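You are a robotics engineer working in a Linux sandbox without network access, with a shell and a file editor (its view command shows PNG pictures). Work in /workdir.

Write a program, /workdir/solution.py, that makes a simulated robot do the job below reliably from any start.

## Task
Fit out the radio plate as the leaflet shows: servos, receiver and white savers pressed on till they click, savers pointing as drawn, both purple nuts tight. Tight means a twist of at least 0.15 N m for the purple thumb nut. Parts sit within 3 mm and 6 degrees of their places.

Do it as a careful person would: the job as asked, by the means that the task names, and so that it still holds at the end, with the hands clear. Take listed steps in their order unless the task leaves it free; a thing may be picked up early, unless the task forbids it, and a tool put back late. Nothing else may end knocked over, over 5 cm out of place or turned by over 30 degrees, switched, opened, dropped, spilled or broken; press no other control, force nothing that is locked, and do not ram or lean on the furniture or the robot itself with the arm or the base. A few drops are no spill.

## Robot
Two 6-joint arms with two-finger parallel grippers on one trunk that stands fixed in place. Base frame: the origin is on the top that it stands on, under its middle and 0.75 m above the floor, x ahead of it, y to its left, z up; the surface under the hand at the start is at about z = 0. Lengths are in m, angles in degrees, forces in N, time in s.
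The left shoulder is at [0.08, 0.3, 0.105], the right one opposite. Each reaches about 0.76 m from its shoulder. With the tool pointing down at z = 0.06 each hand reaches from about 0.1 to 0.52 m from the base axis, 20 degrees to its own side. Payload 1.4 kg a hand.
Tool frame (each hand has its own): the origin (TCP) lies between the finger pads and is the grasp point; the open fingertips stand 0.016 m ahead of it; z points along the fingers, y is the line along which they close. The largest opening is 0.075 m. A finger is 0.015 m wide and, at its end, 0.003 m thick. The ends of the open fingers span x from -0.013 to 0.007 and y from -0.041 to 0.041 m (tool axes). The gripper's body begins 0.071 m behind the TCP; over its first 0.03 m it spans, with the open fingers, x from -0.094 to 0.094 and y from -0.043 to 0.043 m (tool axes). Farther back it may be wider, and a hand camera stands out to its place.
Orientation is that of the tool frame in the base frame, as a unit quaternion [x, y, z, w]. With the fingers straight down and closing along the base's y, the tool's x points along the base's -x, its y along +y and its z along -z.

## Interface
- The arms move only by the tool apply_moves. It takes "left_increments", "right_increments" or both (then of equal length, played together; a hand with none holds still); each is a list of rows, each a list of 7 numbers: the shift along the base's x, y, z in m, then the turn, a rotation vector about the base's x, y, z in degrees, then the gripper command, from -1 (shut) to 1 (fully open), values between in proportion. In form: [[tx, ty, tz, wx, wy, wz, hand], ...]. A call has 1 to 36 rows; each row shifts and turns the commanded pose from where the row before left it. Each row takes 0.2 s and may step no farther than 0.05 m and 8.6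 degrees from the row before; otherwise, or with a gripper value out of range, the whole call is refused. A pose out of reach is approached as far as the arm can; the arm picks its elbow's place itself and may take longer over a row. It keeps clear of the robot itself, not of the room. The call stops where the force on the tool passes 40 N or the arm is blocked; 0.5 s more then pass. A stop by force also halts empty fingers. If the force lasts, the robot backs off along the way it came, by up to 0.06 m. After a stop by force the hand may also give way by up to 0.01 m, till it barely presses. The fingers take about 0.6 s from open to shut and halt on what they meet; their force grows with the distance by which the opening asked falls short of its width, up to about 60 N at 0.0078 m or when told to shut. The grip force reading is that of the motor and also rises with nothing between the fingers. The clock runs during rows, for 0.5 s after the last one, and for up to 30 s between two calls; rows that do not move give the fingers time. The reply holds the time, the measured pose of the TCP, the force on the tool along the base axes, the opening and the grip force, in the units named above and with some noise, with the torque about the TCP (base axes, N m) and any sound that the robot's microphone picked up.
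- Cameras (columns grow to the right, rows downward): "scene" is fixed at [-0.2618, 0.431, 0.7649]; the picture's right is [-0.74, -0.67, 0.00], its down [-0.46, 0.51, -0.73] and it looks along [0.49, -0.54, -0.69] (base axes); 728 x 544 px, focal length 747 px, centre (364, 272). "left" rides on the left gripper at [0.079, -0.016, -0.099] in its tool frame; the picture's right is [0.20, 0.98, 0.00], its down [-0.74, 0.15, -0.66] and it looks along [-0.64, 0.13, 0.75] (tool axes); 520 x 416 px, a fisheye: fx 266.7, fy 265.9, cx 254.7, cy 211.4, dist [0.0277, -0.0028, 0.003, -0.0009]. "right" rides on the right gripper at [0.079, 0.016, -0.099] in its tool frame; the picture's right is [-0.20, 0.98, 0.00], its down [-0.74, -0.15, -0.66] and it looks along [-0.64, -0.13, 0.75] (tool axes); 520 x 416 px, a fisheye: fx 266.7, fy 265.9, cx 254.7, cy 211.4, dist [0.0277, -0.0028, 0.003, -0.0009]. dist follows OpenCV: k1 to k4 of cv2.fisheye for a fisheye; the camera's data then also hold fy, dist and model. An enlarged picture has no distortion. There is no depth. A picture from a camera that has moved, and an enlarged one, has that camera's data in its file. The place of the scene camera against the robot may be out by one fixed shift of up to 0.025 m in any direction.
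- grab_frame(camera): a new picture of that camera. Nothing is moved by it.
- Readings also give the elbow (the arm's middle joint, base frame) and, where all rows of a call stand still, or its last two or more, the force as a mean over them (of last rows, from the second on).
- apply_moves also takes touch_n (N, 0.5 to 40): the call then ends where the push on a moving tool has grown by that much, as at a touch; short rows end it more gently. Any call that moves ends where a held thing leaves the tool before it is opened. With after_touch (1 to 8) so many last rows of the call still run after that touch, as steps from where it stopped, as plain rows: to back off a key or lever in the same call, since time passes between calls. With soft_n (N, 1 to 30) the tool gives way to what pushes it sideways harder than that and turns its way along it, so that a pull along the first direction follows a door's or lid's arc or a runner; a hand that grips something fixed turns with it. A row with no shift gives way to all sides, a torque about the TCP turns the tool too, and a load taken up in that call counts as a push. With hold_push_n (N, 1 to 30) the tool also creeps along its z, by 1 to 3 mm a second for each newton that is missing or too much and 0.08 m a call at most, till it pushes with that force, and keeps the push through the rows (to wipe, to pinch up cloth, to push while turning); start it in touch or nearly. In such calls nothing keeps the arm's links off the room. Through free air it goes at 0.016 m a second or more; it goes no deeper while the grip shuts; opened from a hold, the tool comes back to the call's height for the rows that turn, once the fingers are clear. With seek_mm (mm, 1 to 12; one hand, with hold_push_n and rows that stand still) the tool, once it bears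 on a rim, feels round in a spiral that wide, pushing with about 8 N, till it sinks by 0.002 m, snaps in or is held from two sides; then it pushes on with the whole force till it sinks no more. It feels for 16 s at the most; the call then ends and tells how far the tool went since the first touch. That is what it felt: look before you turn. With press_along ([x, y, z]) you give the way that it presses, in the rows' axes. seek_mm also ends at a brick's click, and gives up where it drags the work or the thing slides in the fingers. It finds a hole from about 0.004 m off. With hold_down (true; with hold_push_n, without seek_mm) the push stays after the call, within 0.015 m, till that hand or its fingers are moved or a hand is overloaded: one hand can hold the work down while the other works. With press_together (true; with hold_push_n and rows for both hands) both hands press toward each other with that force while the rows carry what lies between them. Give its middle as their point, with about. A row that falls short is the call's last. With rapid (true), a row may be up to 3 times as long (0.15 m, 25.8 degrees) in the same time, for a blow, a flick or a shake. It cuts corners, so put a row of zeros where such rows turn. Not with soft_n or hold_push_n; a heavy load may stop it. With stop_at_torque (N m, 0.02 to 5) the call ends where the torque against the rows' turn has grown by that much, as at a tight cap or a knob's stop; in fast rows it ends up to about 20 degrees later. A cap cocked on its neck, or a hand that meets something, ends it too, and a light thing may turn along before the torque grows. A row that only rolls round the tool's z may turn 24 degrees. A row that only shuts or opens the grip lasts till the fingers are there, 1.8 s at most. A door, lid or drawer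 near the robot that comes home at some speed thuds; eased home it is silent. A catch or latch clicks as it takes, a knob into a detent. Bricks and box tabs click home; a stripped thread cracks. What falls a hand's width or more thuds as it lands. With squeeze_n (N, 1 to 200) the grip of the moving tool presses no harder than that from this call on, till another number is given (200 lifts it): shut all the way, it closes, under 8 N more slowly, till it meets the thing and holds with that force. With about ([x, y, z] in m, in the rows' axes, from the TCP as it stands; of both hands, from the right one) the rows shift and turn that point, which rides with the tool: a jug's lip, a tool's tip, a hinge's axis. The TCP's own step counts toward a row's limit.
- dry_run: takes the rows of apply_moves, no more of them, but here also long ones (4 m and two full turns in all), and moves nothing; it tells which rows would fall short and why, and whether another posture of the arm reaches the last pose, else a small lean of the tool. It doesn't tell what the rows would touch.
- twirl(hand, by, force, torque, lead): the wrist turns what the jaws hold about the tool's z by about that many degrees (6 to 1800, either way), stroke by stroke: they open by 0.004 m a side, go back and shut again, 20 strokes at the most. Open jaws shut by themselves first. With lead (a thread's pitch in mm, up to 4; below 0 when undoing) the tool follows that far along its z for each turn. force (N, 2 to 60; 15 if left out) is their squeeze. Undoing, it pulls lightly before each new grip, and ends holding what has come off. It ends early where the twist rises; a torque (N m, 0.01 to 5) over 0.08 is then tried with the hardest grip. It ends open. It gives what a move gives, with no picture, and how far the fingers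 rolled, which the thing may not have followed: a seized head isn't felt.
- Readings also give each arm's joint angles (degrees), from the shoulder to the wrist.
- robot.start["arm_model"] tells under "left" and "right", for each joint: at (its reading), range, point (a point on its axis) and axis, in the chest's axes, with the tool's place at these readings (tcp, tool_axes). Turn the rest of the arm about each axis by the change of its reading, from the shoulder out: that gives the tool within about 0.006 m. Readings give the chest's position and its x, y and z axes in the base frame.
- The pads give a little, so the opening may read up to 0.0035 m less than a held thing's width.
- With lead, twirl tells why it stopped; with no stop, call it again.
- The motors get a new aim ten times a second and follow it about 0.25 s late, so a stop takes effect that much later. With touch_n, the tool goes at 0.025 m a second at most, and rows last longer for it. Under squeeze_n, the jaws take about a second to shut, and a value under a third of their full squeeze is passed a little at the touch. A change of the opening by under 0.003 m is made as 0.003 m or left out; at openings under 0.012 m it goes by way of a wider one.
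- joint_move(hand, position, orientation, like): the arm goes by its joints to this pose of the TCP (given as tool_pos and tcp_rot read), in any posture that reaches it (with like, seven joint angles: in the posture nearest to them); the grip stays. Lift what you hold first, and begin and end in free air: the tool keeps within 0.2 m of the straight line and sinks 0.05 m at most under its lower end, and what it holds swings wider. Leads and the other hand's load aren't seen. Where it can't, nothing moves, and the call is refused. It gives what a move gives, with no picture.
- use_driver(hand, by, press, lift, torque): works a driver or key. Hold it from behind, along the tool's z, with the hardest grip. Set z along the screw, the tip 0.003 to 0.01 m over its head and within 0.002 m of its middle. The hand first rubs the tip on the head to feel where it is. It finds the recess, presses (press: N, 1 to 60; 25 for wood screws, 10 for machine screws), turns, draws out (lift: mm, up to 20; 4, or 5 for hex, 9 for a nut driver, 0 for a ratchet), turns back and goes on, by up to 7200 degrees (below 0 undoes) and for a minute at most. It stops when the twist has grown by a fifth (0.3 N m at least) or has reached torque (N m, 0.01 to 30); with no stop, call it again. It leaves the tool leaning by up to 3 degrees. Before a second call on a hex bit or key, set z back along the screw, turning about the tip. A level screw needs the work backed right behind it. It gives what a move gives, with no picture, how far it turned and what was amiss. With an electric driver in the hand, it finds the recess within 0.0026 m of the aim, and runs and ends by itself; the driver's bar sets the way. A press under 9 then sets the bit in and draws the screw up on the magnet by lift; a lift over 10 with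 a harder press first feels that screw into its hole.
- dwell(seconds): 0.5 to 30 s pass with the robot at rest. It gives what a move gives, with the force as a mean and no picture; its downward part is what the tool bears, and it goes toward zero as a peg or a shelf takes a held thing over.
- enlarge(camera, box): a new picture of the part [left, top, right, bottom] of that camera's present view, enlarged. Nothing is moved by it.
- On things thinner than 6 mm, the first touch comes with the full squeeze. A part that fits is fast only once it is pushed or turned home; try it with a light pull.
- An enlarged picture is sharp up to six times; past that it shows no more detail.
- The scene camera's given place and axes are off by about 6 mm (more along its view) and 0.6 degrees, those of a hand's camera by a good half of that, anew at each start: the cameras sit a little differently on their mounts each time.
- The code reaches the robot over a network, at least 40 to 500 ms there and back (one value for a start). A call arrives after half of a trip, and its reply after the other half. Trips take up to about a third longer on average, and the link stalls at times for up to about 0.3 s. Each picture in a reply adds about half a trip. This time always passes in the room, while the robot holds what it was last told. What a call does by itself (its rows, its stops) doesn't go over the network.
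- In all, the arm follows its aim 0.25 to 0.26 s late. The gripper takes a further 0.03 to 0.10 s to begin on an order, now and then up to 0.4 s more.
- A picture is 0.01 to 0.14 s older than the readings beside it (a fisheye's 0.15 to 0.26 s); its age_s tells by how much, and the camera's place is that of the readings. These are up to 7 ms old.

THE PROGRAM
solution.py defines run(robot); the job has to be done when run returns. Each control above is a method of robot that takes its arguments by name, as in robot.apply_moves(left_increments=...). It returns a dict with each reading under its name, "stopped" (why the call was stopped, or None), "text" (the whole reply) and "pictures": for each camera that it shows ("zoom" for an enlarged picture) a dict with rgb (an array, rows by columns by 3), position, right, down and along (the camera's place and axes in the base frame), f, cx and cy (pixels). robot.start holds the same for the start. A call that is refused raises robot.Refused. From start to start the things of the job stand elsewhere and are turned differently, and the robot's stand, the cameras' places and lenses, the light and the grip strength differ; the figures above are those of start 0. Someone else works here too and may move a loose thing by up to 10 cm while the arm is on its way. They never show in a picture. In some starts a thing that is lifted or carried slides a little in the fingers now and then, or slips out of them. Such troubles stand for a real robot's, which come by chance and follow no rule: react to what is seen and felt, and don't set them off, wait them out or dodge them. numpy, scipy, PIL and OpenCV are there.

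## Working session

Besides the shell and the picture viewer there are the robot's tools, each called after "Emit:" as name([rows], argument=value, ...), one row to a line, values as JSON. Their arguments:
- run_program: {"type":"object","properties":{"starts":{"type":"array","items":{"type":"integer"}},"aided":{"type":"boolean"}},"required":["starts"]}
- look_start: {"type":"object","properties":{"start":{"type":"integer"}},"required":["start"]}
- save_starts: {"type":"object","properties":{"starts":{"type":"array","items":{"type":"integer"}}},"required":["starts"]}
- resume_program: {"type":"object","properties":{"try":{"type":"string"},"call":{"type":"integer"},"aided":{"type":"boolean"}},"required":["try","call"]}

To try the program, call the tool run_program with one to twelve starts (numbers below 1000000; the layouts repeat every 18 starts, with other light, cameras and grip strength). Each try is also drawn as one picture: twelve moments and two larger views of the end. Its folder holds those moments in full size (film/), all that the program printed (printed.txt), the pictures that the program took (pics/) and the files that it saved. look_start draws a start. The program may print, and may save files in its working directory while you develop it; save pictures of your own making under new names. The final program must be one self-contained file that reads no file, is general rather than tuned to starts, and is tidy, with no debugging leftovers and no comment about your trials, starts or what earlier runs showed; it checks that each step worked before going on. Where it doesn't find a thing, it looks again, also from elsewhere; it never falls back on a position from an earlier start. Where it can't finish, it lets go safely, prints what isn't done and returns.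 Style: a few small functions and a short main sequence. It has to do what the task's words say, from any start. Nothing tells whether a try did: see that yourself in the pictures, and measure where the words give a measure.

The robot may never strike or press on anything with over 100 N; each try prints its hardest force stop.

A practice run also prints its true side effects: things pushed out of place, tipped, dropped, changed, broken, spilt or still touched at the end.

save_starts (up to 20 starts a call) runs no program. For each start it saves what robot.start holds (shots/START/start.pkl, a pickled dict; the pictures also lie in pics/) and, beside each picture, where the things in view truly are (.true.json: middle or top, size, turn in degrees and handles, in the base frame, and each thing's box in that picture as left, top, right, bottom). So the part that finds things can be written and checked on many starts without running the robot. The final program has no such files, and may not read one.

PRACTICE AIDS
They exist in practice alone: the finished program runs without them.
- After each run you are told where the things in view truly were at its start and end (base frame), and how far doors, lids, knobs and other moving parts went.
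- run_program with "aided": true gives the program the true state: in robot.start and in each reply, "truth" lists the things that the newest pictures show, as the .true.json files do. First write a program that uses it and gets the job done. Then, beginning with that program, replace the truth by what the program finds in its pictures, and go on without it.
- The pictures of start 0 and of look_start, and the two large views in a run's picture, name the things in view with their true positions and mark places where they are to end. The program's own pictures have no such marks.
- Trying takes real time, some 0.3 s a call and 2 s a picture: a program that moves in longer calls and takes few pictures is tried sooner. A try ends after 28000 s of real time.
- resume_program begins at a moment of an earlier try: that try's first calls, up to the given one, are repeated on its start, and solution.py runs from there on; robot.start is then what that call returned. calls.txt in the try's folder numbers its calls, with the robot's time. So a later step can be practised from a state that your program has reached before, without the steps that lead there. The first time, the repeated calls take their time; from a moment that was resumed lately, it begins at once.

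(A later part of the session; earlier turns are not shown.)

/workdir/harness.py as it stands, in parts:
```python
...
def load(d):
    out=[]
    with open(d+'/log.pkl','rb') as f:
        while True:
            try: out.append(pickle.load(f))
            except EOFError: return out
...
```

```bash
cd /workdir; ls runs/024_start12/film runs/024_start12/pics | tr '\n' ' '; python3 - <<'E'
from harness import *
for d in ('022_start12','023_start12','024_start12'):
  print(d)
  for n,name,k,r in load('runs/'+d):
    if 'truth' in r and name=='grab_frame': print(n,[(t['name'][:6],t['centre'][2],t['yaw'],t['tilt'],t['foot_top_z']) for t in r['truth'] if t['name'].startswith(('yellow','orange','purple')) and t['centre'][2]>.03])
E
```

```text
runs/024_start12/film: 00_492s.png 01_561s.png 02_595s.png 03_629s.png 04_703s.png 05_788s.png 06_809s.png 07_828s.png 08_835s.png 09_842s.png 10_846s.png 11_849s.png  runs/024_start12/pics: 378_scene.json 378_scene.png 425_scene.json 425_scene.png 431_scene.json 431_scene.png 434_scene.json 434_scene.png 437_scene.json 437_scene.png 440_scene.json 440_scene.png 443_scene.json 443_scene.png 446_scene.json 446_scene.png 449_scene.json 449_scene.png 452_scene.json 452_scene.png 022_start12
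23 [('orange', 0.058, -114.0, 0, [0.043, 0.072]), ('yellow', 0.076, -114.0, 0, [0.072, 0.08]), ('purple', 0.091, -16.0, 0, [0.084, 0.099])]
26 [('orange', 0.058, -114.0, 0, [0.043, 0.072]), ('yellow', 0.076, -114.0, 0, [0.072, 0.08]), ('purple', 0.091, -9.0, 0, [0.083, 0.098])]
29 [('orange', 0.058, -114.0, 0, [0.043, 0.072]), ('yellow', 0.076, -114.0, 0, [0.072, 0.08]), ('purple', 0.09, 7.0, 0, [0.082, 0.097])]
32 [('orange', 0.058, -114.0, 0, [0.043, 0.072]), ('yellow', 0.076, -114.0, 0, [0.072, 0.08]), ('purple', 0.089, 13.0, 0, [0.082, 0.097])]
35 [('orange', 0.058, -114.0, 0, [0.043, 0.072]), ('yellow', 0.076, -114.0, 0, [0.072, 0.08]), ('purple', 0.088, 20.0, 0, [0.081, 0.096])]
38 [('orange', 0.058, -114.0, 0, [0.043, 0.072]), ('yellow', 0.076, -114.0, 0, [0.072, 0.08]), ('purple', 0.088, -118.0, 0, [0.081, 0.096])]
41 [('orange', 0.058, -115.0, 0, [0.043, 0.072]), ('yellow', 0.076, -115.0, 0, [0.072, 0.08]), ('purple', 0.087, -9.0, 0, [0.08, 0.095])]
023_start12
31 [('orange', 0.058, -114.0, 0, [0.043, 0.072]), ('yellow', 0.076, -114.0, 0, [0.072, 0.08]), ('purple', 0.091, -80.0, 0, [0.083, 0.098])]
46 [('orange', 0.058, -114.0, 0, [0.043, 0.072]), ('yellow', 0.076, -114.0, 0, [0.072, 0.08]), ('purple', 0.09, 59.0, 0, [0.082, 0.098])]
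024_start12
43 [('orange', 0.057, -114.0, 0, [0.043, 0.072]), ('yellow', 0.079, -114.0, 7, [0.07, 0.088]), ('purple', 0.087, -130.0, 0, [0.08, 0.095])]
49 [('orange', 0.057, -114.0, 0, [0.043, 0.072]), ('yellow', 0.079, -114.0, 7, [0.07, 0.089]), ('purple', 0.087, -130.0, 0, [0.08, 0.095])]
52 [('orange', 0.057, -114.0, 0, [0.043, 0.072]), ('yellow', 0.079, -114.0, 7, [0.07, 0.088]), ('purple', 0.087, -133.0, 0, [0.08, 0.095])]
55 [('orange', 0.057, -114.0, 0, [0.043, 0.072]), ('yellow', 0.079, -113.0, 7, [0.07, 0.089]), ('purple', 0.087, -139.0, 0, [0.08, 0.095])]
58 [('orange', 0.058, -114.0, 0, [0.043, 0.072]), ('yellow', 0.079, -113.0, 7, [0.07, 0.089]), ('purple', 0.087, -143.0, 0, [0.08, 0.095])]
61 [('orange', 0.057, -114.0, 0, [0.043, 0.072]), ('yellow', 0.079, -113.0, 8, [0.07, 0.089]), ('purple', 0.087, -149.0, 0, [0.08, 0.095])]
64 [('orange', 0.058, -114.0, 0, [0.043, 0.072]), ('yellow', 0.08, -113.0, 8, [0.07, 0.089]), ('purple', 0.087, -155.0, 0, [0.08, 0.095])]
67 [('orange', 0.057, -114.0, 0, [0.043, 0.072]), ('yellow', 0.079, -113.0, 8, [0.07, 0.089]), ('purple', 0.087, -161.0, 0, [0.08, 0.095])]
70 [('orange', 0.057, -114.0, 0, [0.043, 0.072]), ('yellow', 0.079, -113.0, 8, [0.07, 0.089]), ('purple', 0.087, -165.0, 0, [0.08, 0.095])]
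```

View /workdir/runs/024_start12/film.png

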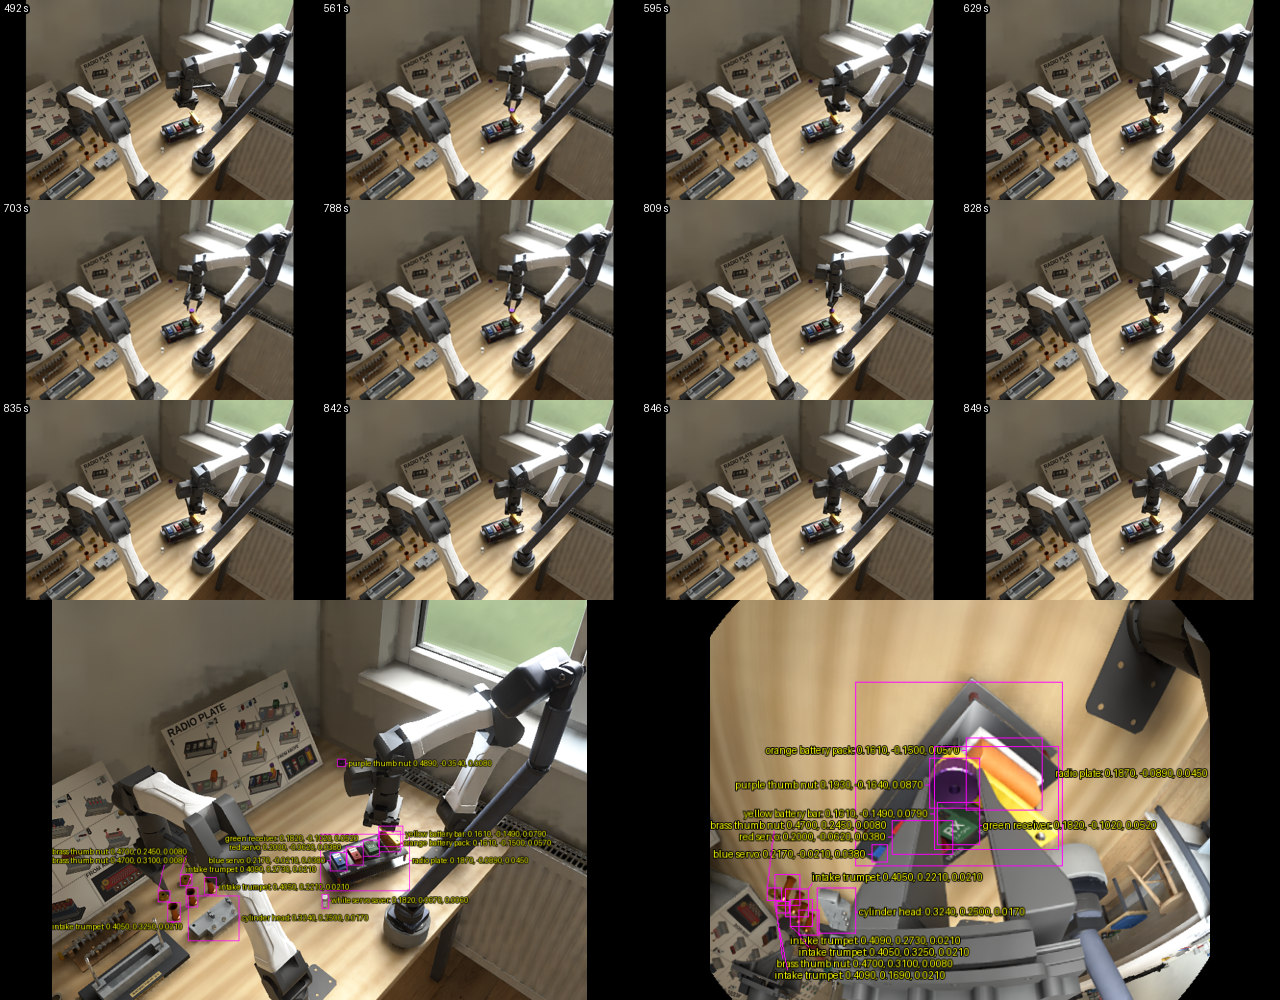

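```bash
cd /workdir && ls && wc -l src/* && cat src/a_geometry.py src/b_shapes.py src/c_vision.py
```

```text
__pycache__
build.py
core.py
dev.py
exp.py
fitdims.py
harness.py
mont.py
pics
py
refine.py
runs
shapes.py
shots
sol.py
solution.py
src
start0
tmp
vis.py
  125 src/a_geometry.py
  140 src/b_shapes.py
  167 src/c_vision.py
  155 src/d_arm.py
   95 src/e_room.py
  133 src/f_parts.py
  151 src/g_job.py
  966 total
"""Fits out the radio plate: servos, receiver, battery, bar, thumb nuts and servo savers.

Models of the parts are matched to the edges in enlarged pictures. The plate serves to calibrate
the arms, and every part is measured in the fingers, against the plate, before it is put in.
"""
from functools import cached_property, lru_cache
from itertools import product

import cv2
import numpy as np
from scipy.ndimage import distance_transform_edt
from scipy.spatial import ConvexHull
from scipy.spatial.transform import Rotation

MM, DEG = 0.001, np.pi / 180
X, Y, Z = np.eye(3)


class Setback(Exception):
    """A step did not work out; the part in question is looked for and tried again."""


# ---------------------------------------------------------------- poses

def turn(vector):
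    return cv2.Rodrigues(np.asarray(vector, float))[0]


def pose(place=(0, 0, 0), axes=np.eye(3)):
    T = np.eye(4)
    T[:3, :3], T[:3, 3] = axes, place
    return T


def flat(x, y, yaw=0.0, z=0.0):
    return pose((x, y, z), turn(yaw * Z))


def inv(T):
    return pose(-T[:3, :3].T @ T[:3, 3], T[:3, :3].T)


def put(T, points):
    return np.asarray(points) @ T[:3, :3].T + T[:3, 3]


def gap(A, B):
    """The shift and the turn that take pose A to pose B."""
    return np.r_[B[:3, 3] - A[:3, 3], Rotation.from_matrix(B[:3, :3] @ A[:3, :3].T).as_rotvec()]


def nudge(T, step):
    return pose(T[:3, 3] + step[:3], turn(step[3:]) @ T[:3, :3])


def raised(T, height):
    return pose(T[:3, 3] + height * Z, T[:3, :3])


def turned(T, vector, about):
    return pose(about, turn(vector)) @ pose(-np.asarray(about)) @ T


def norm(vectors):
    return np.linalg.norm(vectors, axis=-1)


def unit(vectors):
    return vectors / (norm(vectors)[..., None] + 1e-12)


def trust(shift_mm, turn_deg):
    """Information matrix of a pose that is known to within these standard deviations."""
    return np.diag(np.r_[np.ones(3) * shift_mm * MM, np.ones(3) * turn_deg * DEG] ** -2.0)


# ---------------------------------------------------------------- kinematics

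ARM_BASE = {"left": np.array([0.06, 0.3, 0.105]), "right": np.array([0.06, -0.3, 0.105])}
JOINT_RANGE = np.radians([[-145, 145], [-88, 118], [22, 175], [-88, 88], [2, 178], [-118, 118]])
SHOULDER, UPPER_ARM, FOREARM, WRIST = 0.02, 0.264, np.array([0.245, 0, 0.06]), 0.074
WRIST_TO_TCP = np.array([-0.044, 0, -0.1663])
DOWN = np.diag([-1.0, 1, -1])


def linkage(side, q):
    """Pose of the tool, and a point on each joint's axis with that axis."""
    base = turn(q[0] * Z)
    upper = base @ turn(q[1] * Y)
    fore = upper @ turn((q[2] - np.pi / 2) * Y)
    wrist = fore @ turn((q[3] - np.pi / 2) * Y)
    hand = wrist @ turn((np.pi / 2 - q[4]) * X) @ turn(-q[5] * Z)
    points = np.cumsum([ARM_BASE[side], SHOULDER * base[:, 0], UPPER_ARM * upper[:, 2], fore @ FOREARM,
                        -WRIST * wrist[:, 2], np.zeros(3)], axis=0)
    axes = np.array([Z, base[:, 1], base[:, 1], base[:, 1], -wrist[:, 0], -hand[:, 2]])
    return pose(points[5] + hand @ WRIST_TO_TCP, hand @ DOWN), points, axes


def tool_at(side, q):
    return linkage(side, q)[0]


def jacobian(side, q):
    T, points, axes = linkage(side, q)
    return np.vstack([np.cross(axes, T[:3, 3] - points).T, axes.T])


def joints_for(side, T):
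    """Joint angles for a tool pose; out of reach, the elbow comes out straight and so out of range."""
    hand = T[:3, :3] @ DOWN
    centre = T[:3, 3] - hand @ WRIST_TO_TCP - ARM_BASE[side]
    swing = np.arctan2(centre[1], centre[0])
    M = turn(-swing * Z) @ hand
    pitch = np.arctan2(M[0, 2], M[2, 2])
    out = np.hypot(centre[0], centre[1]) - SHOULDER + WRIST * np.sin(pitch)
    up = centre[2] + WRIST * np.cos(pitch)
    a, b, d = UPPER_ARM, np.hypot(FOREARM[0], FOREARM[2]), np.hypot(out, up)
    at_shoulder, at_elbow, sideways = np.arccos(np.clip(
        [(a * a + d * d - b * b) / (2 * a * d), (a * a + b * b - d * d) / (2 * a * b), -M[1, 2]], -1, 1))
    shoulder = np.arctan2(out, up) - at_shoulder
    elbow = np.pi - at_elbow + np.arctan2(FOREARM[2], FOREARM[0])
    return np.array([swing, shoulder, elbow, pitch + np.pi - shoulder - elbow, sideways,
                     -np.arctan2(M[1, 0], M[1, 1])])


# ---------------------------------------------------------------- models (sizes in mm)

def rectangle(x, y, half_x, half_y):
    return np.array([x, y]) + np.array([[-1, -1], [1, -1], [1, 1], [-1, 1]]) * [half_x, half_y]


def circle(x, y, radius, count=48, start=0.0, end=None):
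    a = np.linspace(start, 2 * np.pi if end is None else end, count, endpoint=end is not None)
    return np.c_[x + radius * np.cos(a), y + radius * np.sin(a)]


class Shape:
    """Convex solids, and points along their edges, each with its direction, its two faces and its rounding."""

    def __init__(self, spacing):
        self.spacing, self.axes = spacing, np.eye(3)
        self.corners, self.planes, self.edges = [], [], np.zeros((0, 15))

    def line(self, a, b, face, other_face, crease, weight, radius=0.0):
        length = norm(np.subtract(b, a))
        count = max(1, int(np.ceil(length / self.spacing - 0.3)))
        points = np.linspace(a, b, 2 * count + 1)[1::2] @ self.axes.T * MM
        rest = np.r_[(np.array([np.subtract(b, a) / length, face, other_face]) @ self.axes.T).ravel(),
                     crease / (1 + 3 * abs(radius)), weight * min(1, length / count / self.spacing), radius * MM]
        self.edges = np.vstack([self.edges, np.c_[points, np.tile(rest, (count, 1))]])

    def rim(self, outline, z, weight, up=1, out=1, radius=0.0):
        for a, b in zip(outline, np.roll(outline, -1, 0)) if weight else ():
            along = unit(b - a)
            self.line([*a, z], [*b, z], up * Z, [out * along[1], -out * along[0], 0], True, weight, radius)
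        return self

    def loft(self, low, high, weight, creases=True, radius=0.0):
        """The solid between two outlines in space, with the edges that join them."""
        faces = unit(np.cross(np.roll(high, -1, 0) - low, high - np.roll(low, -1, 0)))
        faces *= np.sign(faces[0] @ (low[0] - low.mean(0)))
        for a, b, face, other in zip(low, high, faces, np.roll(faces, 1, 0)):
            self.line(a, b, face, other, creases and face @ other < 0.5, weight, radius)
        every = max(1, len(low) // 16)
        self.corners.append(np.vstack([low[::every], high[::every]]) @ self.axes.T * MM)
        self.planes.append(np.unique(ConvexHull(self.corners[-1]).equations.round(7), axis=0))
        return faces

    def prism(self, outline, bottom, top, weights=(1, 1, 1), radius=0.0):
        """The weights are those of the top, foot and side edges."""
        self.rim(outline, top, weights[0], radius=radius).rim(outline, bottom, weights[1], up=-1, radius=radius)
        self.loft(*(np.c_[outline, np.full(len(outline), z)] for z in (bottom, top)), weights[2], radius=radius)
        return self

    @property
    def hull(self):
        return np.vstack(self.corners)

    @property
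    def middle(self):
        return (self.hull.min(0) + self.hull.max(0)) / 2


DECK, STUD_TOP = 42.0, 90.0


def plate_shape():
    shape = Shape(2.5).prism(rectangle(0, 0, 100, 48), 0, 10, (0.5, 0.2, 0.3), 0.5)
    shape.prism(rectangle(0, 0, 96, 43.9), DECK - 2, DECK, (1, 0, 0))
    for x in (-74, -30):
        shape.rim(rectangle(x, 0, 10.3, 20.35), DECK, 0.5, out=-1)
    for x, half_x, half_y, top in ((14, 16.5, 21.5, 49.5), (66, 18.2, 29.7, 52.5)):
        shape.prism(rectangle(x, 0, half_x, half_y), DECK, top, (1.5, 1.5, 1.5))
    for y in (-35, 35):
        shape.prism(circle(66, y, 2.55, 24), DECK, STUD_TOP, (0, 0, 1))
    return shape


def servo_shape():
    shape = Shape(1.0).prism(rectangle(0, 0, 10, 20), 0.3, 38, radius=0.7)
    for y in (-23, 23):
        shape.prism(rectangle(0, y, 9.5, 4), 26, 28.5, radius=0.6)
    shape.prism(circle(0, -10, 6.6), 38, 40, (0.7, 0, 0.7))
    shape.prism(circle(0, -10, 2.8, 24), 40, 43.8, (2, 1, 2), 0.3)
    return shape.rim(rectangle(0, 10.1, 9.75, 6.15), 38, 1.5)


def receiver_shape():
    shape = Shape(1.0).prism(rectangle(0, 0, 13, 18), 0, 17, radius=1.4)
    return shape.rim(rectangle(0, 11.3, 10, 4.2), 17.2, 2)


def battery_shape():
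    shape = Shape(1.2)
    shape.axes = turn(np.pi / 2 * X)
    corners = [circle(x, z, 7.5, 8, k * np.pi / 2, (k + 1) * np.pi / 2)
               for k, (x, z) in enumerate(np.roll(rectangle(0, 14.5, 7, 7), 2, 0))]
    return shape.prism(np.vstack(corners), -26, 26, radius=0.3)


def bar_shape():
    shape = Shape(1.2).prism(rectangle(0, 0, 9, 44), 0, 8, radius=1.0)
    for y in (-35, 35):
        shape.rim(circle(0, y, 2.85, 24), 8, 3, out=-1).rim(circle(0, y, 2.85, 24), 0, 3, up=-1, out=-1)
    return shape


def nut_shape():
    shape = Shape(0.8).prism(circle(0, 0, 12.45), 4.3, 15, radius=1.2).prism(circle(0, 0, 6.5), 0, 4.3, (0, 1, 1))
    return shape.rim(circle(0, 0, 2.8, 24), 15, 3, out=-1).rim(circle(0, 0, 2.8, 24), 0, 3, up=-1, out=-1)


def saver_shape():
    shape = Shape(0.7).prism(circle(0, 0, 7.55), 0, 11.2, radius=0.2)
    shape.prism(np.vstack([circle(0, -21, 3, 9, np.pi, 2 * np.pi), [[4.5, -5], [-4.5, -5]]]), 0, 3.2, radius=0.3)
    for y in (-13, -17, -21):
        shape.rim(circle(0, y, 0.87, 8), 3.2, 2, out=-1)
    return shape.rim(circle(0, 0, 2.37, 24), 12, 2, out=-1)


FINGERTIP = 16 * MM
FINGER_SECTIONS = ((16, 5.2, -7, 0.1, 2.9), (-10.9, 5.3, -26.8, 0.1, 7.6), (-40, 5.6, -57.5, 3.1, 19.5),
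                   (-71, 6, -90, 3.1, 28))  # z, front, back, inner and outer face


def finger_sections(opening, sign):
    return [np.array([[x, sign * (opening / MM / 2 + y), z]
                      for x, y in ((front, inner), (front, outer), (back, outer), (back, inner))])
            for z, front, back, inner, outer in FINGER_SECTIONS]


def fingers_shape(opening):
    shape = Shape(1.0)
    for sign in (1, -1):
        tip, middle, root, _ = finger_sections(opening, sign)
        faces = shape.loft(tip, middle, 1, creases=False)
        shape.loft(middle, root, 0.7, creases=False)
        for a, b, face in zip(tip, np.roll(tip, -1, 0), faces):
            shape.line(a, b, face, Z, False, 3)
    return shape


PLATE = plate_shape()


# ---------------------------------------------------------------- matching models to pictures

def given_pose(picture):
    u, _, v = np.linalg.svd(np.c_[picture["right"], picture["down"], picture["along"]])
    return pose(picture["position"], u @ v)


class View:
    """A picture with its lens and the camera's pose."""

    def __init__(self, picture, camera_pose):
        self.rgb, self.pose = picture["rgb"], camera_pose
        self.focal = np.array([picture["f"], picture.get("fy", picture["f"])])
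        self.centre = np.array([picture["cx"], picture["cy"]])
        self.size = np.array(self.rgb.shape[1::-1])
        self.fisheye = np.r_[picture["dist"][::-1], 1] if picture.get("model") == "fisheye" else None
        self.edge_maps = {}

    @cached_property
    def tones(self):
        """Lightness, redness and blueness."""
        root = np.sqrt(cv2.GaussianBlur(self.rgb.astype(np.float32), (0, 0), 0.9) + 6)
        red, green, blue, light = *root.transpose(2, 0, 1), root.mean(2)
        return np.dstack([light, 18 * (red - green) / light, 18 * (blue - (red + green) / 2) / light])

    @property
    def eye(self):
        return self.pose[:3, 3]

    def pixels(self, points):
        local = (np.asarray(points) - self.eye) @ self.pose[:3, :3]
        if self.fisheye is None:
            return local[..., :2] / np.maximum(local[..., 2:], 1e-6) * self.focal + self.centre
        angle = np.arctan2(norm(local[..., :2]), local[..., 2])[..., None]
        return unit(local[..., :2]) * angle * np.polyval(self.fisheye, angle ** 2) * self.focal + self.centre

    def ray(self, pixel):
        off = (np.asarray(pixel) - self.centre) / self.focal
        if self.fisheye is None:
            return self.pose[:3, :3] @ unit(np.r_[off, 1])
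        angle = norm(off)
        for _ in range(5):
            angle = norm(off) / np.polyval(self.fisheye, angle ** 2)
        return self.pose[:3, :3] @ np.r_[unit(off) * np.sin(angle), np.cos(angle)]

    def on_level(self, pixel, z):
        ray = self.ray(pixel)
        return self.eye + ray / max(ray[2] / (z - self.eye[2]), 0.1)

    def inside(self, pixels):
        return np.all((pixels > 3) & (pixels < self.size - 4), axis=-1)

    def edge_map(self, scale):
        """For twelve directions, how clearly an edge runs across each, at a coarser scale."""
        if scale not in self.edge_maps:
            small = cv2.resize(cv2.GaussianBlur(self.tones, (0, 0), 0.5 * scale), None, fx=1 / scale, fy=1 / scale,
                               interpolation=cv2.INTER_AREA)
            gx, gy = cv2.Sobel(small, -1, 1, 0) / 8, cv2.Sobel(small, -1, 0, 1) / 8
            maps = np.array([norm(gx * np.cos(a) + gy * np.sin(a)) for a in np.arange(12) * np.pi / 12], np.float32)
            maps = np.maximum(maps - 0.7 * np.roll(maps, 6, 0), 0)
            self.edge_maps[scale] = maps / (maps + 0.6)
        return self.edge_maps[scale]


def hidden(points, eye, shape):
    """Which points the shape's solids hide from the eye, all in the shape's frame."""
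    result = np.zeros(len(points), bool)
    for planes in shape.planes:
        rate = (eye - points) @ planes[:, :3].T + 1e-12
        crossing = -(points @ planes[:, :3].T + planes[:, 3]) / rate
        result |= np.where(rate < 0, crossing, 0).max(1).clip(0) < np.where(rate > 0, crossing, 1).min(1).clip(None, 1)
    return result


def visible_edges(shape, T, view, screens=()):
    """Points on the edges that show: their places, pixels, directions in the picture, and weights."""
    eye, edges = put(inv(T), view.eye), shape.edges
    facing = [((eye - edges[:, :3]) * edges[:, k:k + 3]).sum(1) > 0 for k in (6, 9)]
    outline = facing[0] != facing[1]
    weights = edges[:, 13] * np.where(outline, 1, 0.5 * (facing[0] & facing[1]) * edges[:, 12])
    edges, outline, weights = edges[weights > 0], outline[weights > 0, None], weights[weights > 0]
    outward = (edges[:, 6:9] + edges[:, 9:12]) / (1 + (edges[:, 6:9] * edges[:, 9:12]).sum(1))[:, None]
    grazing = np.cross(edges[:, 3:6], eye - edges[:, :3])
    bulge = unit(np.where(outline, grazing * np.sign((grazing * outward).sum(1))[:, None], outward))
    points = put(T, edges[:, :3] + edges[:, 14:] * (bulge - outward))
    pixels = view.pixels(points)
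    keep = view.inside(pixels) & ~hidden(edges[:, :3] + outward * 0.25 * MM, eye, shape)
    for screen, screen_pose in screens:
        keep &= ~hidden(put(inv(screen_pose), points), put(inv(screen_pose), view.eye), screen)
    along = unit(view.pixels(points + 1e-4 * edges[:, 3:6] @ T[:3, :3].T) - pixels)
    return points[keep], pixels[keep], along[keep], weights[keep]


def nearest_edges(view, pixels, along, spread):
    """How far across each expected edge the picture's edge lies, and how clear that is."""
    reach = int(2.5 * spread) + 3
    steps = np.arange(-reach, reach + 1.0)
    line = pixels[:, None] + steps[:, None] * (along[:, None, ::-1] * [-1, 1])
    profile = sum(cv2.remap(view.tones, (line + k * along[:, None]).astype(np.float32), None, cv2.INTER_LINEAR,
                            borderMode=cv2.BORDER_REPLICATE) for k in (-1.5, 0, 1.5)) / 3
    slope = norm(profile[:, 2:] - profile[:, :-2]) / 2
    before, here, after = slope[:, :-2], slope[:, 1:-1], slope[:, 2:]
    clear = np.where((here >= before) & (here > after), here ** 2 / (here ** 2 + 0.13), 0)
    offsets = steps[2:-2] + np.clip(0.5 * (before - after) / np.minimum(before - 2 * here + after, -1e-6), -0.5, 0.5)
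    best = np.arange(len(pixels)), (clear * np.exp(-0.5 * (steps[2:-2] / spread) ** 2)).argmax(1)
    return offsets[best], clear[best]


class Match:
    """A model's pose, drawn to the edges of pictures from `start`; `prior` tells how well `expected` is known."""

    def __init__(self, sightings, start, prior, expected=None, screens=(), spreads=(7, 4.5, 3, 2, 1.4, 1.2, 1.2)):
        self.pose, self.score, self.support, self.info = start, 0.0, 0.0, prior
        for spread in spreads:
            rows = [self.compare(shape, view, screens, spread) for shape, view in sightings]
            slopes, offsets, clear, weights = (np.concatenate(column) for column in zip(*rows))
            if weights.sum() < 8:
                self.score = 0.0
                return
            pull, step = prior @ gap(self.pose, start if expected is None else expected), np.zeros(6)
            for _ in range(5):
                w = weights * clear / (1 + ((offsets - slopes @ step) / (0.6 * spread)) ** 2) ** 2 / (1.5 * spread) ** 2
                self.info = slopes.T @ (slopes * w[:, None]) + prior
                step = np.linalg.solve(self.info, slopes.T @ (w * offsets) + pull)
            self.pose, self.support = nudge(self.pose, step), weights.sum()
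            self.score = (weights * clear * np.exp(-0.5 * (offsets - slopes @ step) ** 2)).sum() / self.support

    def compare(self, shape, view, screens, spread):
        points, pixels, along, weights = visible_edges(shape, self.pose, view, screens)
        if not len(points):
            return np.zeros((0, 6)), weights, weights, weights
        across = along[:, ::-1] * [-1, 1]
        slopes = np.stack([((view.pixels(points + 1e-5 * axis) - pixels) * across).sum(1) / 1e-5 for axis in (X, Y, Z)], 1)
        offsets, clear = nearest_edges(view, pixels, along, spread)
        return np.c_[slopes, np.cross(points - self.pose[:3, 3], slopes)], offsets, clear, weights


def slide(shape, T, view, reach, scale, screens=()):
    """Slides the model's edges over the picture: the best overlap, and the pixel where its middle then lies."""
    _, pixels, along, weights = visible_edges(shape, T, view, screens)
    middle, maps, r = view.pixels(put(T, shape.middle)), view.edge_map(scale), int(reach / scale) + 1
    if weights.sum() < 8:
        return 0.0, middle
    directions = np.round(np.arctan2(along[:, 0], -along[:, 1]) / np.pi * 12).astype(int) % 12
    cells, index = np.unique(np.c_[directions, ((pixels + 0.5) / scale).astype(int)], axis=0, return_inverse=True)
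    total = np.zeros((2 * r + 1, 2 * r + 1), np.float32)
    for (direction, x, y), weight in zip(cells, np.bincount(index.ravel(), weights)):
        window = maps[direction, max(0, y - r):y + r + 1, max(0, x - r):x + r + 1]
        total[max(0, r - y):, max(0, r - x):][:window.shape[0], :window.shape[1]] += weight * window
    y, x = np.unravel_index(total.argmax(), total.shape)
    return total[y, x] / (weights.sum() + 10), middle + (np.array([x, y]) - r) * scale


def recognise(shape, guesses, view, reach, prior, screens=(), expected=None, finalists=4):
    """The best match among guessed poses, each of which may be off sideways by `reach` metres."""
    pixels_per_metre = view.focal[0] / norm(put(guesses[0], shape.middle) - view.eye)
    scale = int(np.clip(pixels_per_metre * np.ptp(shape.hull, axis=0).max() / 45, 1, 6))
    ranked = []
    for T in guesses:
        overlap, pixel = slide(shape, T, view, reach * pixels_per_metre, scale, screens)
        middle = put(T, shape.middle)
        ranked.append((overlap, pose(view.on_level(pixel, middle[2]) - middle) @ T))
    ranked.sort(key=lambda entry: -entry[0])
    return max((Match([(shape, view)], T, prior, expected, screens) for _, T in ranked[:finalists]),
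               key=lambda match: match.score)
```

```bash
cd /workdir && cat src/d_arm.py src/e_room.py
```

```text
# ---------------------------------------------------------------- one arm with its camera

FULL_OPENING = 0.075
JOINT_PLAY = np.radians([[-0.42, -1.4, -1.25, -0.6, -0.65, -0.58], [0.42, 0.95, 0.55, 0.95, 0.75, 0.6]])
GIVE = np.array([2.5, 8, 6, 4, 4, 4])


def between(a, b, step):
    """Evenly spaced joint angles from a (left out) to b."""
    return list(np.linspace(a, b, int(np.abs(b - a).max() / step) + 2)[1:])


class Arm:
    """Works in true poses: the joints' offsets are allowed for, and so is their friction."""

    def __init__(self, robot, side):
        self.robot, self.side, self.reply = robot, side, robot.start
        self.offsets, self.joint_play, self.opening, self.snaps = np.zeros(6), JOINT_PLAY.copy(), FULL_OPENING, 0
        self.aim = self.read_pose = self.pose_in(robot.start)
        self.lens = robot.start["pictures"][side]
        self.given_mount = self.mount = inv(self.read_pose) @ given_pose(self.lens)

    def pose_in(self, reply):
        return pose(reply[self.side + "_tool_pos"], Rotation.from_quat(reply[self.side + "_tcp_rot"]).as_matrix())

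    def call(self, control, **arguments):
        self.reply = getattr(self.robot, control)(**arguments)
        self.read_pose, self.snaps = self.pose_in(self.reply), self.snaps + ("heard: snap" in self.reply["text"])
        return self.reply

    @property
    def joints(self):
        return joints_for(self.side, self.read_pose) + self.offsets

    @property
    def tool(self):
        return tool_at(self.side, self.joints)

    @property
    def width(self):
        return self.reply[self.side + "_width"]

    @property
    def fingers(self):
        return fingers_shape(self.width), self.tool

    def reaches(self, T, margin=4 * DEG):
        """Joint angles for a tool pose, or None."""
        q = joints_for(self.side, T)
        read = q - self.offsets
        return q if np.all((read > JOINT_RANGE[:, 0] + margin) & (read < JOINT_RANGE[:, 1] - margin)) else None

    def play(self, rows, **options):
        """Plays rows of steps; tells whether all of them ran."""
        grip = 2 * self.opening / FULL_OPENING - 1
        reply = self.call("apply_moves", **{self.side + "_increments": [[*row, grip] for row in rows]}, **options)
        complete = not reply["stopped"] and "out of reach" not in reply["text"]
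        if not complete or "hold_push_n" in options:
            self.relax()
        return complete

    def relax(self):
        """Makes the pose that the arm is in its command, after the robot has changed that by itself."""
        self.call("joint_move", hand=self.side, position=list(self.read_pose[:3, 3]),
                  orientation=list(Rotation.from_matrix(self.read_pose[:3, :3]).as_quat()),
                  like=list(self.reply[self.side + "_joint angles"]))
        self.aim = self.read_pose

    def send(self, commands, **options):
        """Plays joint commands; tells whether all of them ran."""
        rows = []
        for q in commands:
            step = gap(self.aim, tool_at(self.side, np.clip(q - self.offsets, *(JOINT_RANGE + [DEG, -DEG]).T)))
            count = int(max(norm(step[:3]) / 0.045, norm(step[3:]) / (8 * DEG))) + 1
            rows += [np.r_[step[:3], step[3:] / DEG] / count] * count
            self.aim = nudge(self.aim, step)
        return all(self.play(rows[first:first + 36], **options) for first in range(0, len(rows), 36))

    def follow(self, path, **options):
        """Moves through true joint angles. A joint first gives a little, then slips, so its command leads it."""
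        q = self.joints
        lead = joints_for(self.side, self.aim) + self.offsets - q
        low, high = np.minimum(self.joint_play[0], lead), np.maximum(self.joint_play[1], lead)
        commands = []
        for step in np.diff([q, *path], axis=0):
            if np.abs(step).max() > DEG:
                low, high = self.joint_play
            q, lead = q + step, np.clip(lead + GIVE * step, low, high)
            commands.append(q + lead)
        return self.send(commands + commands[-1:] * 3, **options)

    def glide(self, T, pace=6 * MM, **options):
        """Moves the tool in a straight line."""
        start = self.tool
        step = gap(start, T)
        count = int(max(norm(step[:3]) / pace, norm(step[3:]) / (3 * DEG))) + 1
        return self.follow([joints_for(self.side, nudge(start, step * (k + 1) / count)) for k in range(count)], **options)

    def land(self, T, tolerance, tries=6):
        """Comes down on T with a short run-up of every joint, learning their play, till it is near enough sideways."""
        q = joints_for(self.side, T)
        run_up = np.linalg.solve(jacobian(self.side, q), [0, 0, -10 * MM, 0, 0, 0])
        run_up[[0, 1, 4, 5]] = np.maximum(run_up[[0, 1, 4, 5]], 0) + DEG
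        way = (run_up > 0).astype(int), np.arange(6)
        for attempt in range(tries):
            back = run_up + np.sign(run_up) * np.ptp(JOINT_PLAY, axis=0)
            if not self.send([q + self.joint_play[way] - back * k for k in (1, 1, 0.8, 0.6, 0.4, 0.3, 0.2, 0.1, 0.05, 0, 0)]):
                return
            self.joint_play[way] += 0.6 * np.clip(q - self.joints, -0.6 * DEG, 0.6 * DEG)
            self.joint_play = self.joint_play.clip(JOINT_PLAY - 0.8 * DEG, JOINT_PLAY + 0.8 * DEG)
            if norm(gap(self.tool, T)[:3] * [1, 1, 0.35]) < tolerance * (1 + 0.12 * attempt):
                return

    def press(self, force):
        """Pushes along the tool for a moment, and eases off again."""
        self.play(np.zeros((12, 6)), hold_push_n=force)

    def grip(self, opening, **options):
        self.opening = min(opening, FULL_OPENING)
        self.play(np.zeros((3, 6)), **options)

    def view(self, picture):
        self.read_pose = given_pose(picture) @ inv(self.given_mount)
        return View(picture, self.tool @ self.mount)

    def zoom(self, points, margin):
        """An enlarged picture of these points and `margin` metres around them."""
        whole = View(self.lens, self.tool @ self.mount)
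        return self.view(enlarged(self.robot, self.side, whole, points, margin))

    def find_mount(self):
        """Finds how the camera sits on the hand from the outline of the fingers."""
        sightings = []
        for opening in (0.015, 0.042, FULL_OPENING):
            self.grip(opening)
            shape = fingers_shape(self.width)
            tips = shape.hull[shape.hull[:, 2] > -0.02]
            picture = enlarged(self.robot, self.side, View(self.lens, self.mount), tips, 8 * MM)
            sightings.append((shape, View(picture, self.mount)))
        shape, view = sightings[0]
        guesses = [pose(self.mount[:3, 2] * depth * MM) for depth in (-10, -5, 0, 5, 10)]
        starts = [recognise(shape, [T], view, 10 * MM, trust(4, 0.3)).pose for T in guesses]
        match = max((Match(sightings, T, trust(4, 0.3), np.eye(4)) for T in starts), key=lambda match: match.score)
        self.mount = inv(match.pose) @ self.mount
        return match


def enlarged(robot, camera, whole, points, margin):
    pixels = whole.pixels(points).clip(0, whole.size - 1)
    half = np.ptp(pixels, axis=0).max() / 2 + margin * whole.focal[0] / norm(np.mean(points, axis=0) - whole.eye)
    half = np.clip(half, 42, whole.size[1] / 2 - 1)
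    middle = ((pixels.min(0) + pixels.max(0)) / 2).clip(half, whole.size - 1 - half)
    return robot.enlarge(camera=camera, box=[int(v) for v in (*middle - half, *middle + half)])["pictures"]["zoom"]


# ---------------------------------------------------------------- keeping clear of things

CELL, GRID_START, GRID_SIZE = 2 * MM, np.array([-0.3, -0.9]), np.array([560, 850])
GRID = np.dstack([*np.meshgrid(*(GRID_START[k] + CELL * np.arange(GRID_SIZE[k]) for k in (0, 1)), indexing="ij"),
                  np.zeros(GRID_SIZE)])
ROBOT_BODY = (Shape(1e3).prism(circle(0, 0, 50, 16), 0, 110).prism(circle(0, 0, 32, 16), 0, 800)
              .prism(circle(60, 300, 48, 16), 0, 150).prism(circle(60, -300, 48, 16), 0, 150))
HAND_BODY = MM * np.array([*product(np.linspace(-94, 6, 6), np.linspace(-45, 45, 5), [-71]),
                           *product((78, 100), (-30, 0, 30), (-94, -120)),
                           *((x, y, z) for x, y in circle(-44, 0, 40, 8) for z in (-120, -190))])


def cells(points):
    return tuple(((points[:, :2] - GRID_START) / CELL).round().astype(int).clip(0, GRID_SIZE - 1).T)


def disc(radius):
    return cv2.getStructuringElement(cv2.MORPH_ELLIPSE, (2 * round(radius / CELL) + 1,) * 2)


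def height_map(things):
    heights = np.zeros(GRID_SIZE, np.float32)
    for top, corners in sorted(((put(T, c)[:, 2].max(), put(T, c)) for shape, T in things for c in shape.corners),
                               key=lambda entry: entry[0]):
        cv2.fillConvexPoly(heights, cv2.convexHull(np.int32(cells(corners)[::-1]).T.copy()), float(top))
    return heights


@lru_cache
def hand_points(opening):
    points = [HAND_BODY]
    for sections in (finger_sections(opening, sign) for sign in (1, -1)):
        points += [np.linspace(a, b, 6).reshape(-1, 3) * MM for a, b in zip(sections, sections[1:])]
    return np.vstack(points)


class Obstacles:
    """Known things as a height map. What is not seen to be bare table counts as a heap that may be there."""

    def __init__(self, things, bare):
        self.known = height_map([(ROBOT_BODY, np.eye(4)), *things])
        self.near = cv2.dilate(self.known, disc(12 * MM)) + 12 * MM
        depth = distance_transform_edt(~bare, sampling=(0.3 * CELL, CELL))
        self.unseen = np.where(depth > 0, 0.03 + depth + depth ** 2 / 0.01, 0)
        self.room = distance_transform_edt(bare & (self.known == 0), sampling=CELL)

    def risk(self, side, q, points):
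        """How deep the arm, with these points in the tool's frame, is in known things, and how risky it stands."""
        T, joints, axes = linkage(side, q)
        points = put(T, points)
        upper_arm = unit(joints[2] - joints[1])
        from_upper_arm = norm(points - joints[1] - np.outer(((points - joints[1]) @ upper_arm).clip(0, UPPER_ARM), upper_arm))
        bulges = [joint + way * 0.045 * axes[1] - 0.03 * Z for joint in (joints[2], joints[4] - 0.07 * axes[4])
                  for way in (1, -1)]
        points = np.vstack([points, bulges])
        at, height = cells(points), points[:, 2]
        unseen = self.unseen[cells(np.maximum(points, [0.14, -9, -9]))]
        return (max((self.known[at] - height).max(), 0.045 - from_upper_arm.min()),
                (self.near[at] - height).clip(0).sum() / 0.2 + (unseen - height).clip(0, 0.08).sum() / 0.05)


def lifted(arm, q, height):
    """Joint angles that bring the tool up to a height, leaning it outward as far as that takes."""
    T = tool_at(arm.side, q)
    T = raised(T, max(0, height - T[2, 3]))
    for lean, pull in product(range(0, 50, 5), (0, 0.02, 0.05)):
        swing = turn(q[0] * Z)
        higher = arm.reaches(pose(T[:3, 3] - pull * swing[:, 0], turn(-lean * DEG * swing[:, 1]) @ T[:3, :3]))
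        if higher is not None:
            return higher
    return q


def route(arm, goal, obstacles, points):
    """The least risky of a few ways to the goal: direct, lifted, and by way of a posture over the work."""
    start, ways = arm.joints, []
    for height in (0, 0.09, 0.13, 0.17, 0.22):
        first, last = lifted(arm, start, height), lifted(arm, goal, height)
        ways.append([first, last])
        for swing in ((first[0] + last[0]) / 2, np.copysign(0.5, -ARM_BASE[arm.side][1])):
            hub = np.r_[swing, 0, 85 * DEG, 70 * DEG, 90 * DEG]
            ways.append([first, np.r_[hub, first[5]], np.r_[hub, last[5]], last])
            ways.append([first, np.r_[hub, (first[5] + last[5]) / 2], last])

    def path(way):
        stops = [start, *way, goal]
        return [q for a, b in zip(stops, stops[1:]) if np.abs(a - b).max() > 0.1 * DEG for q in between(a, b, 4 * DEG)]

    def cost(steps):
        depth, risk = np.array([obstacles.risk(arm.side, q, points) for q in steps]).T
        return (depth.clip(0) / MM).sum() + risk.sum() + 0.02 * len(steps)

    return min((path(way) or [goal] for way in ways), key=cost)
```

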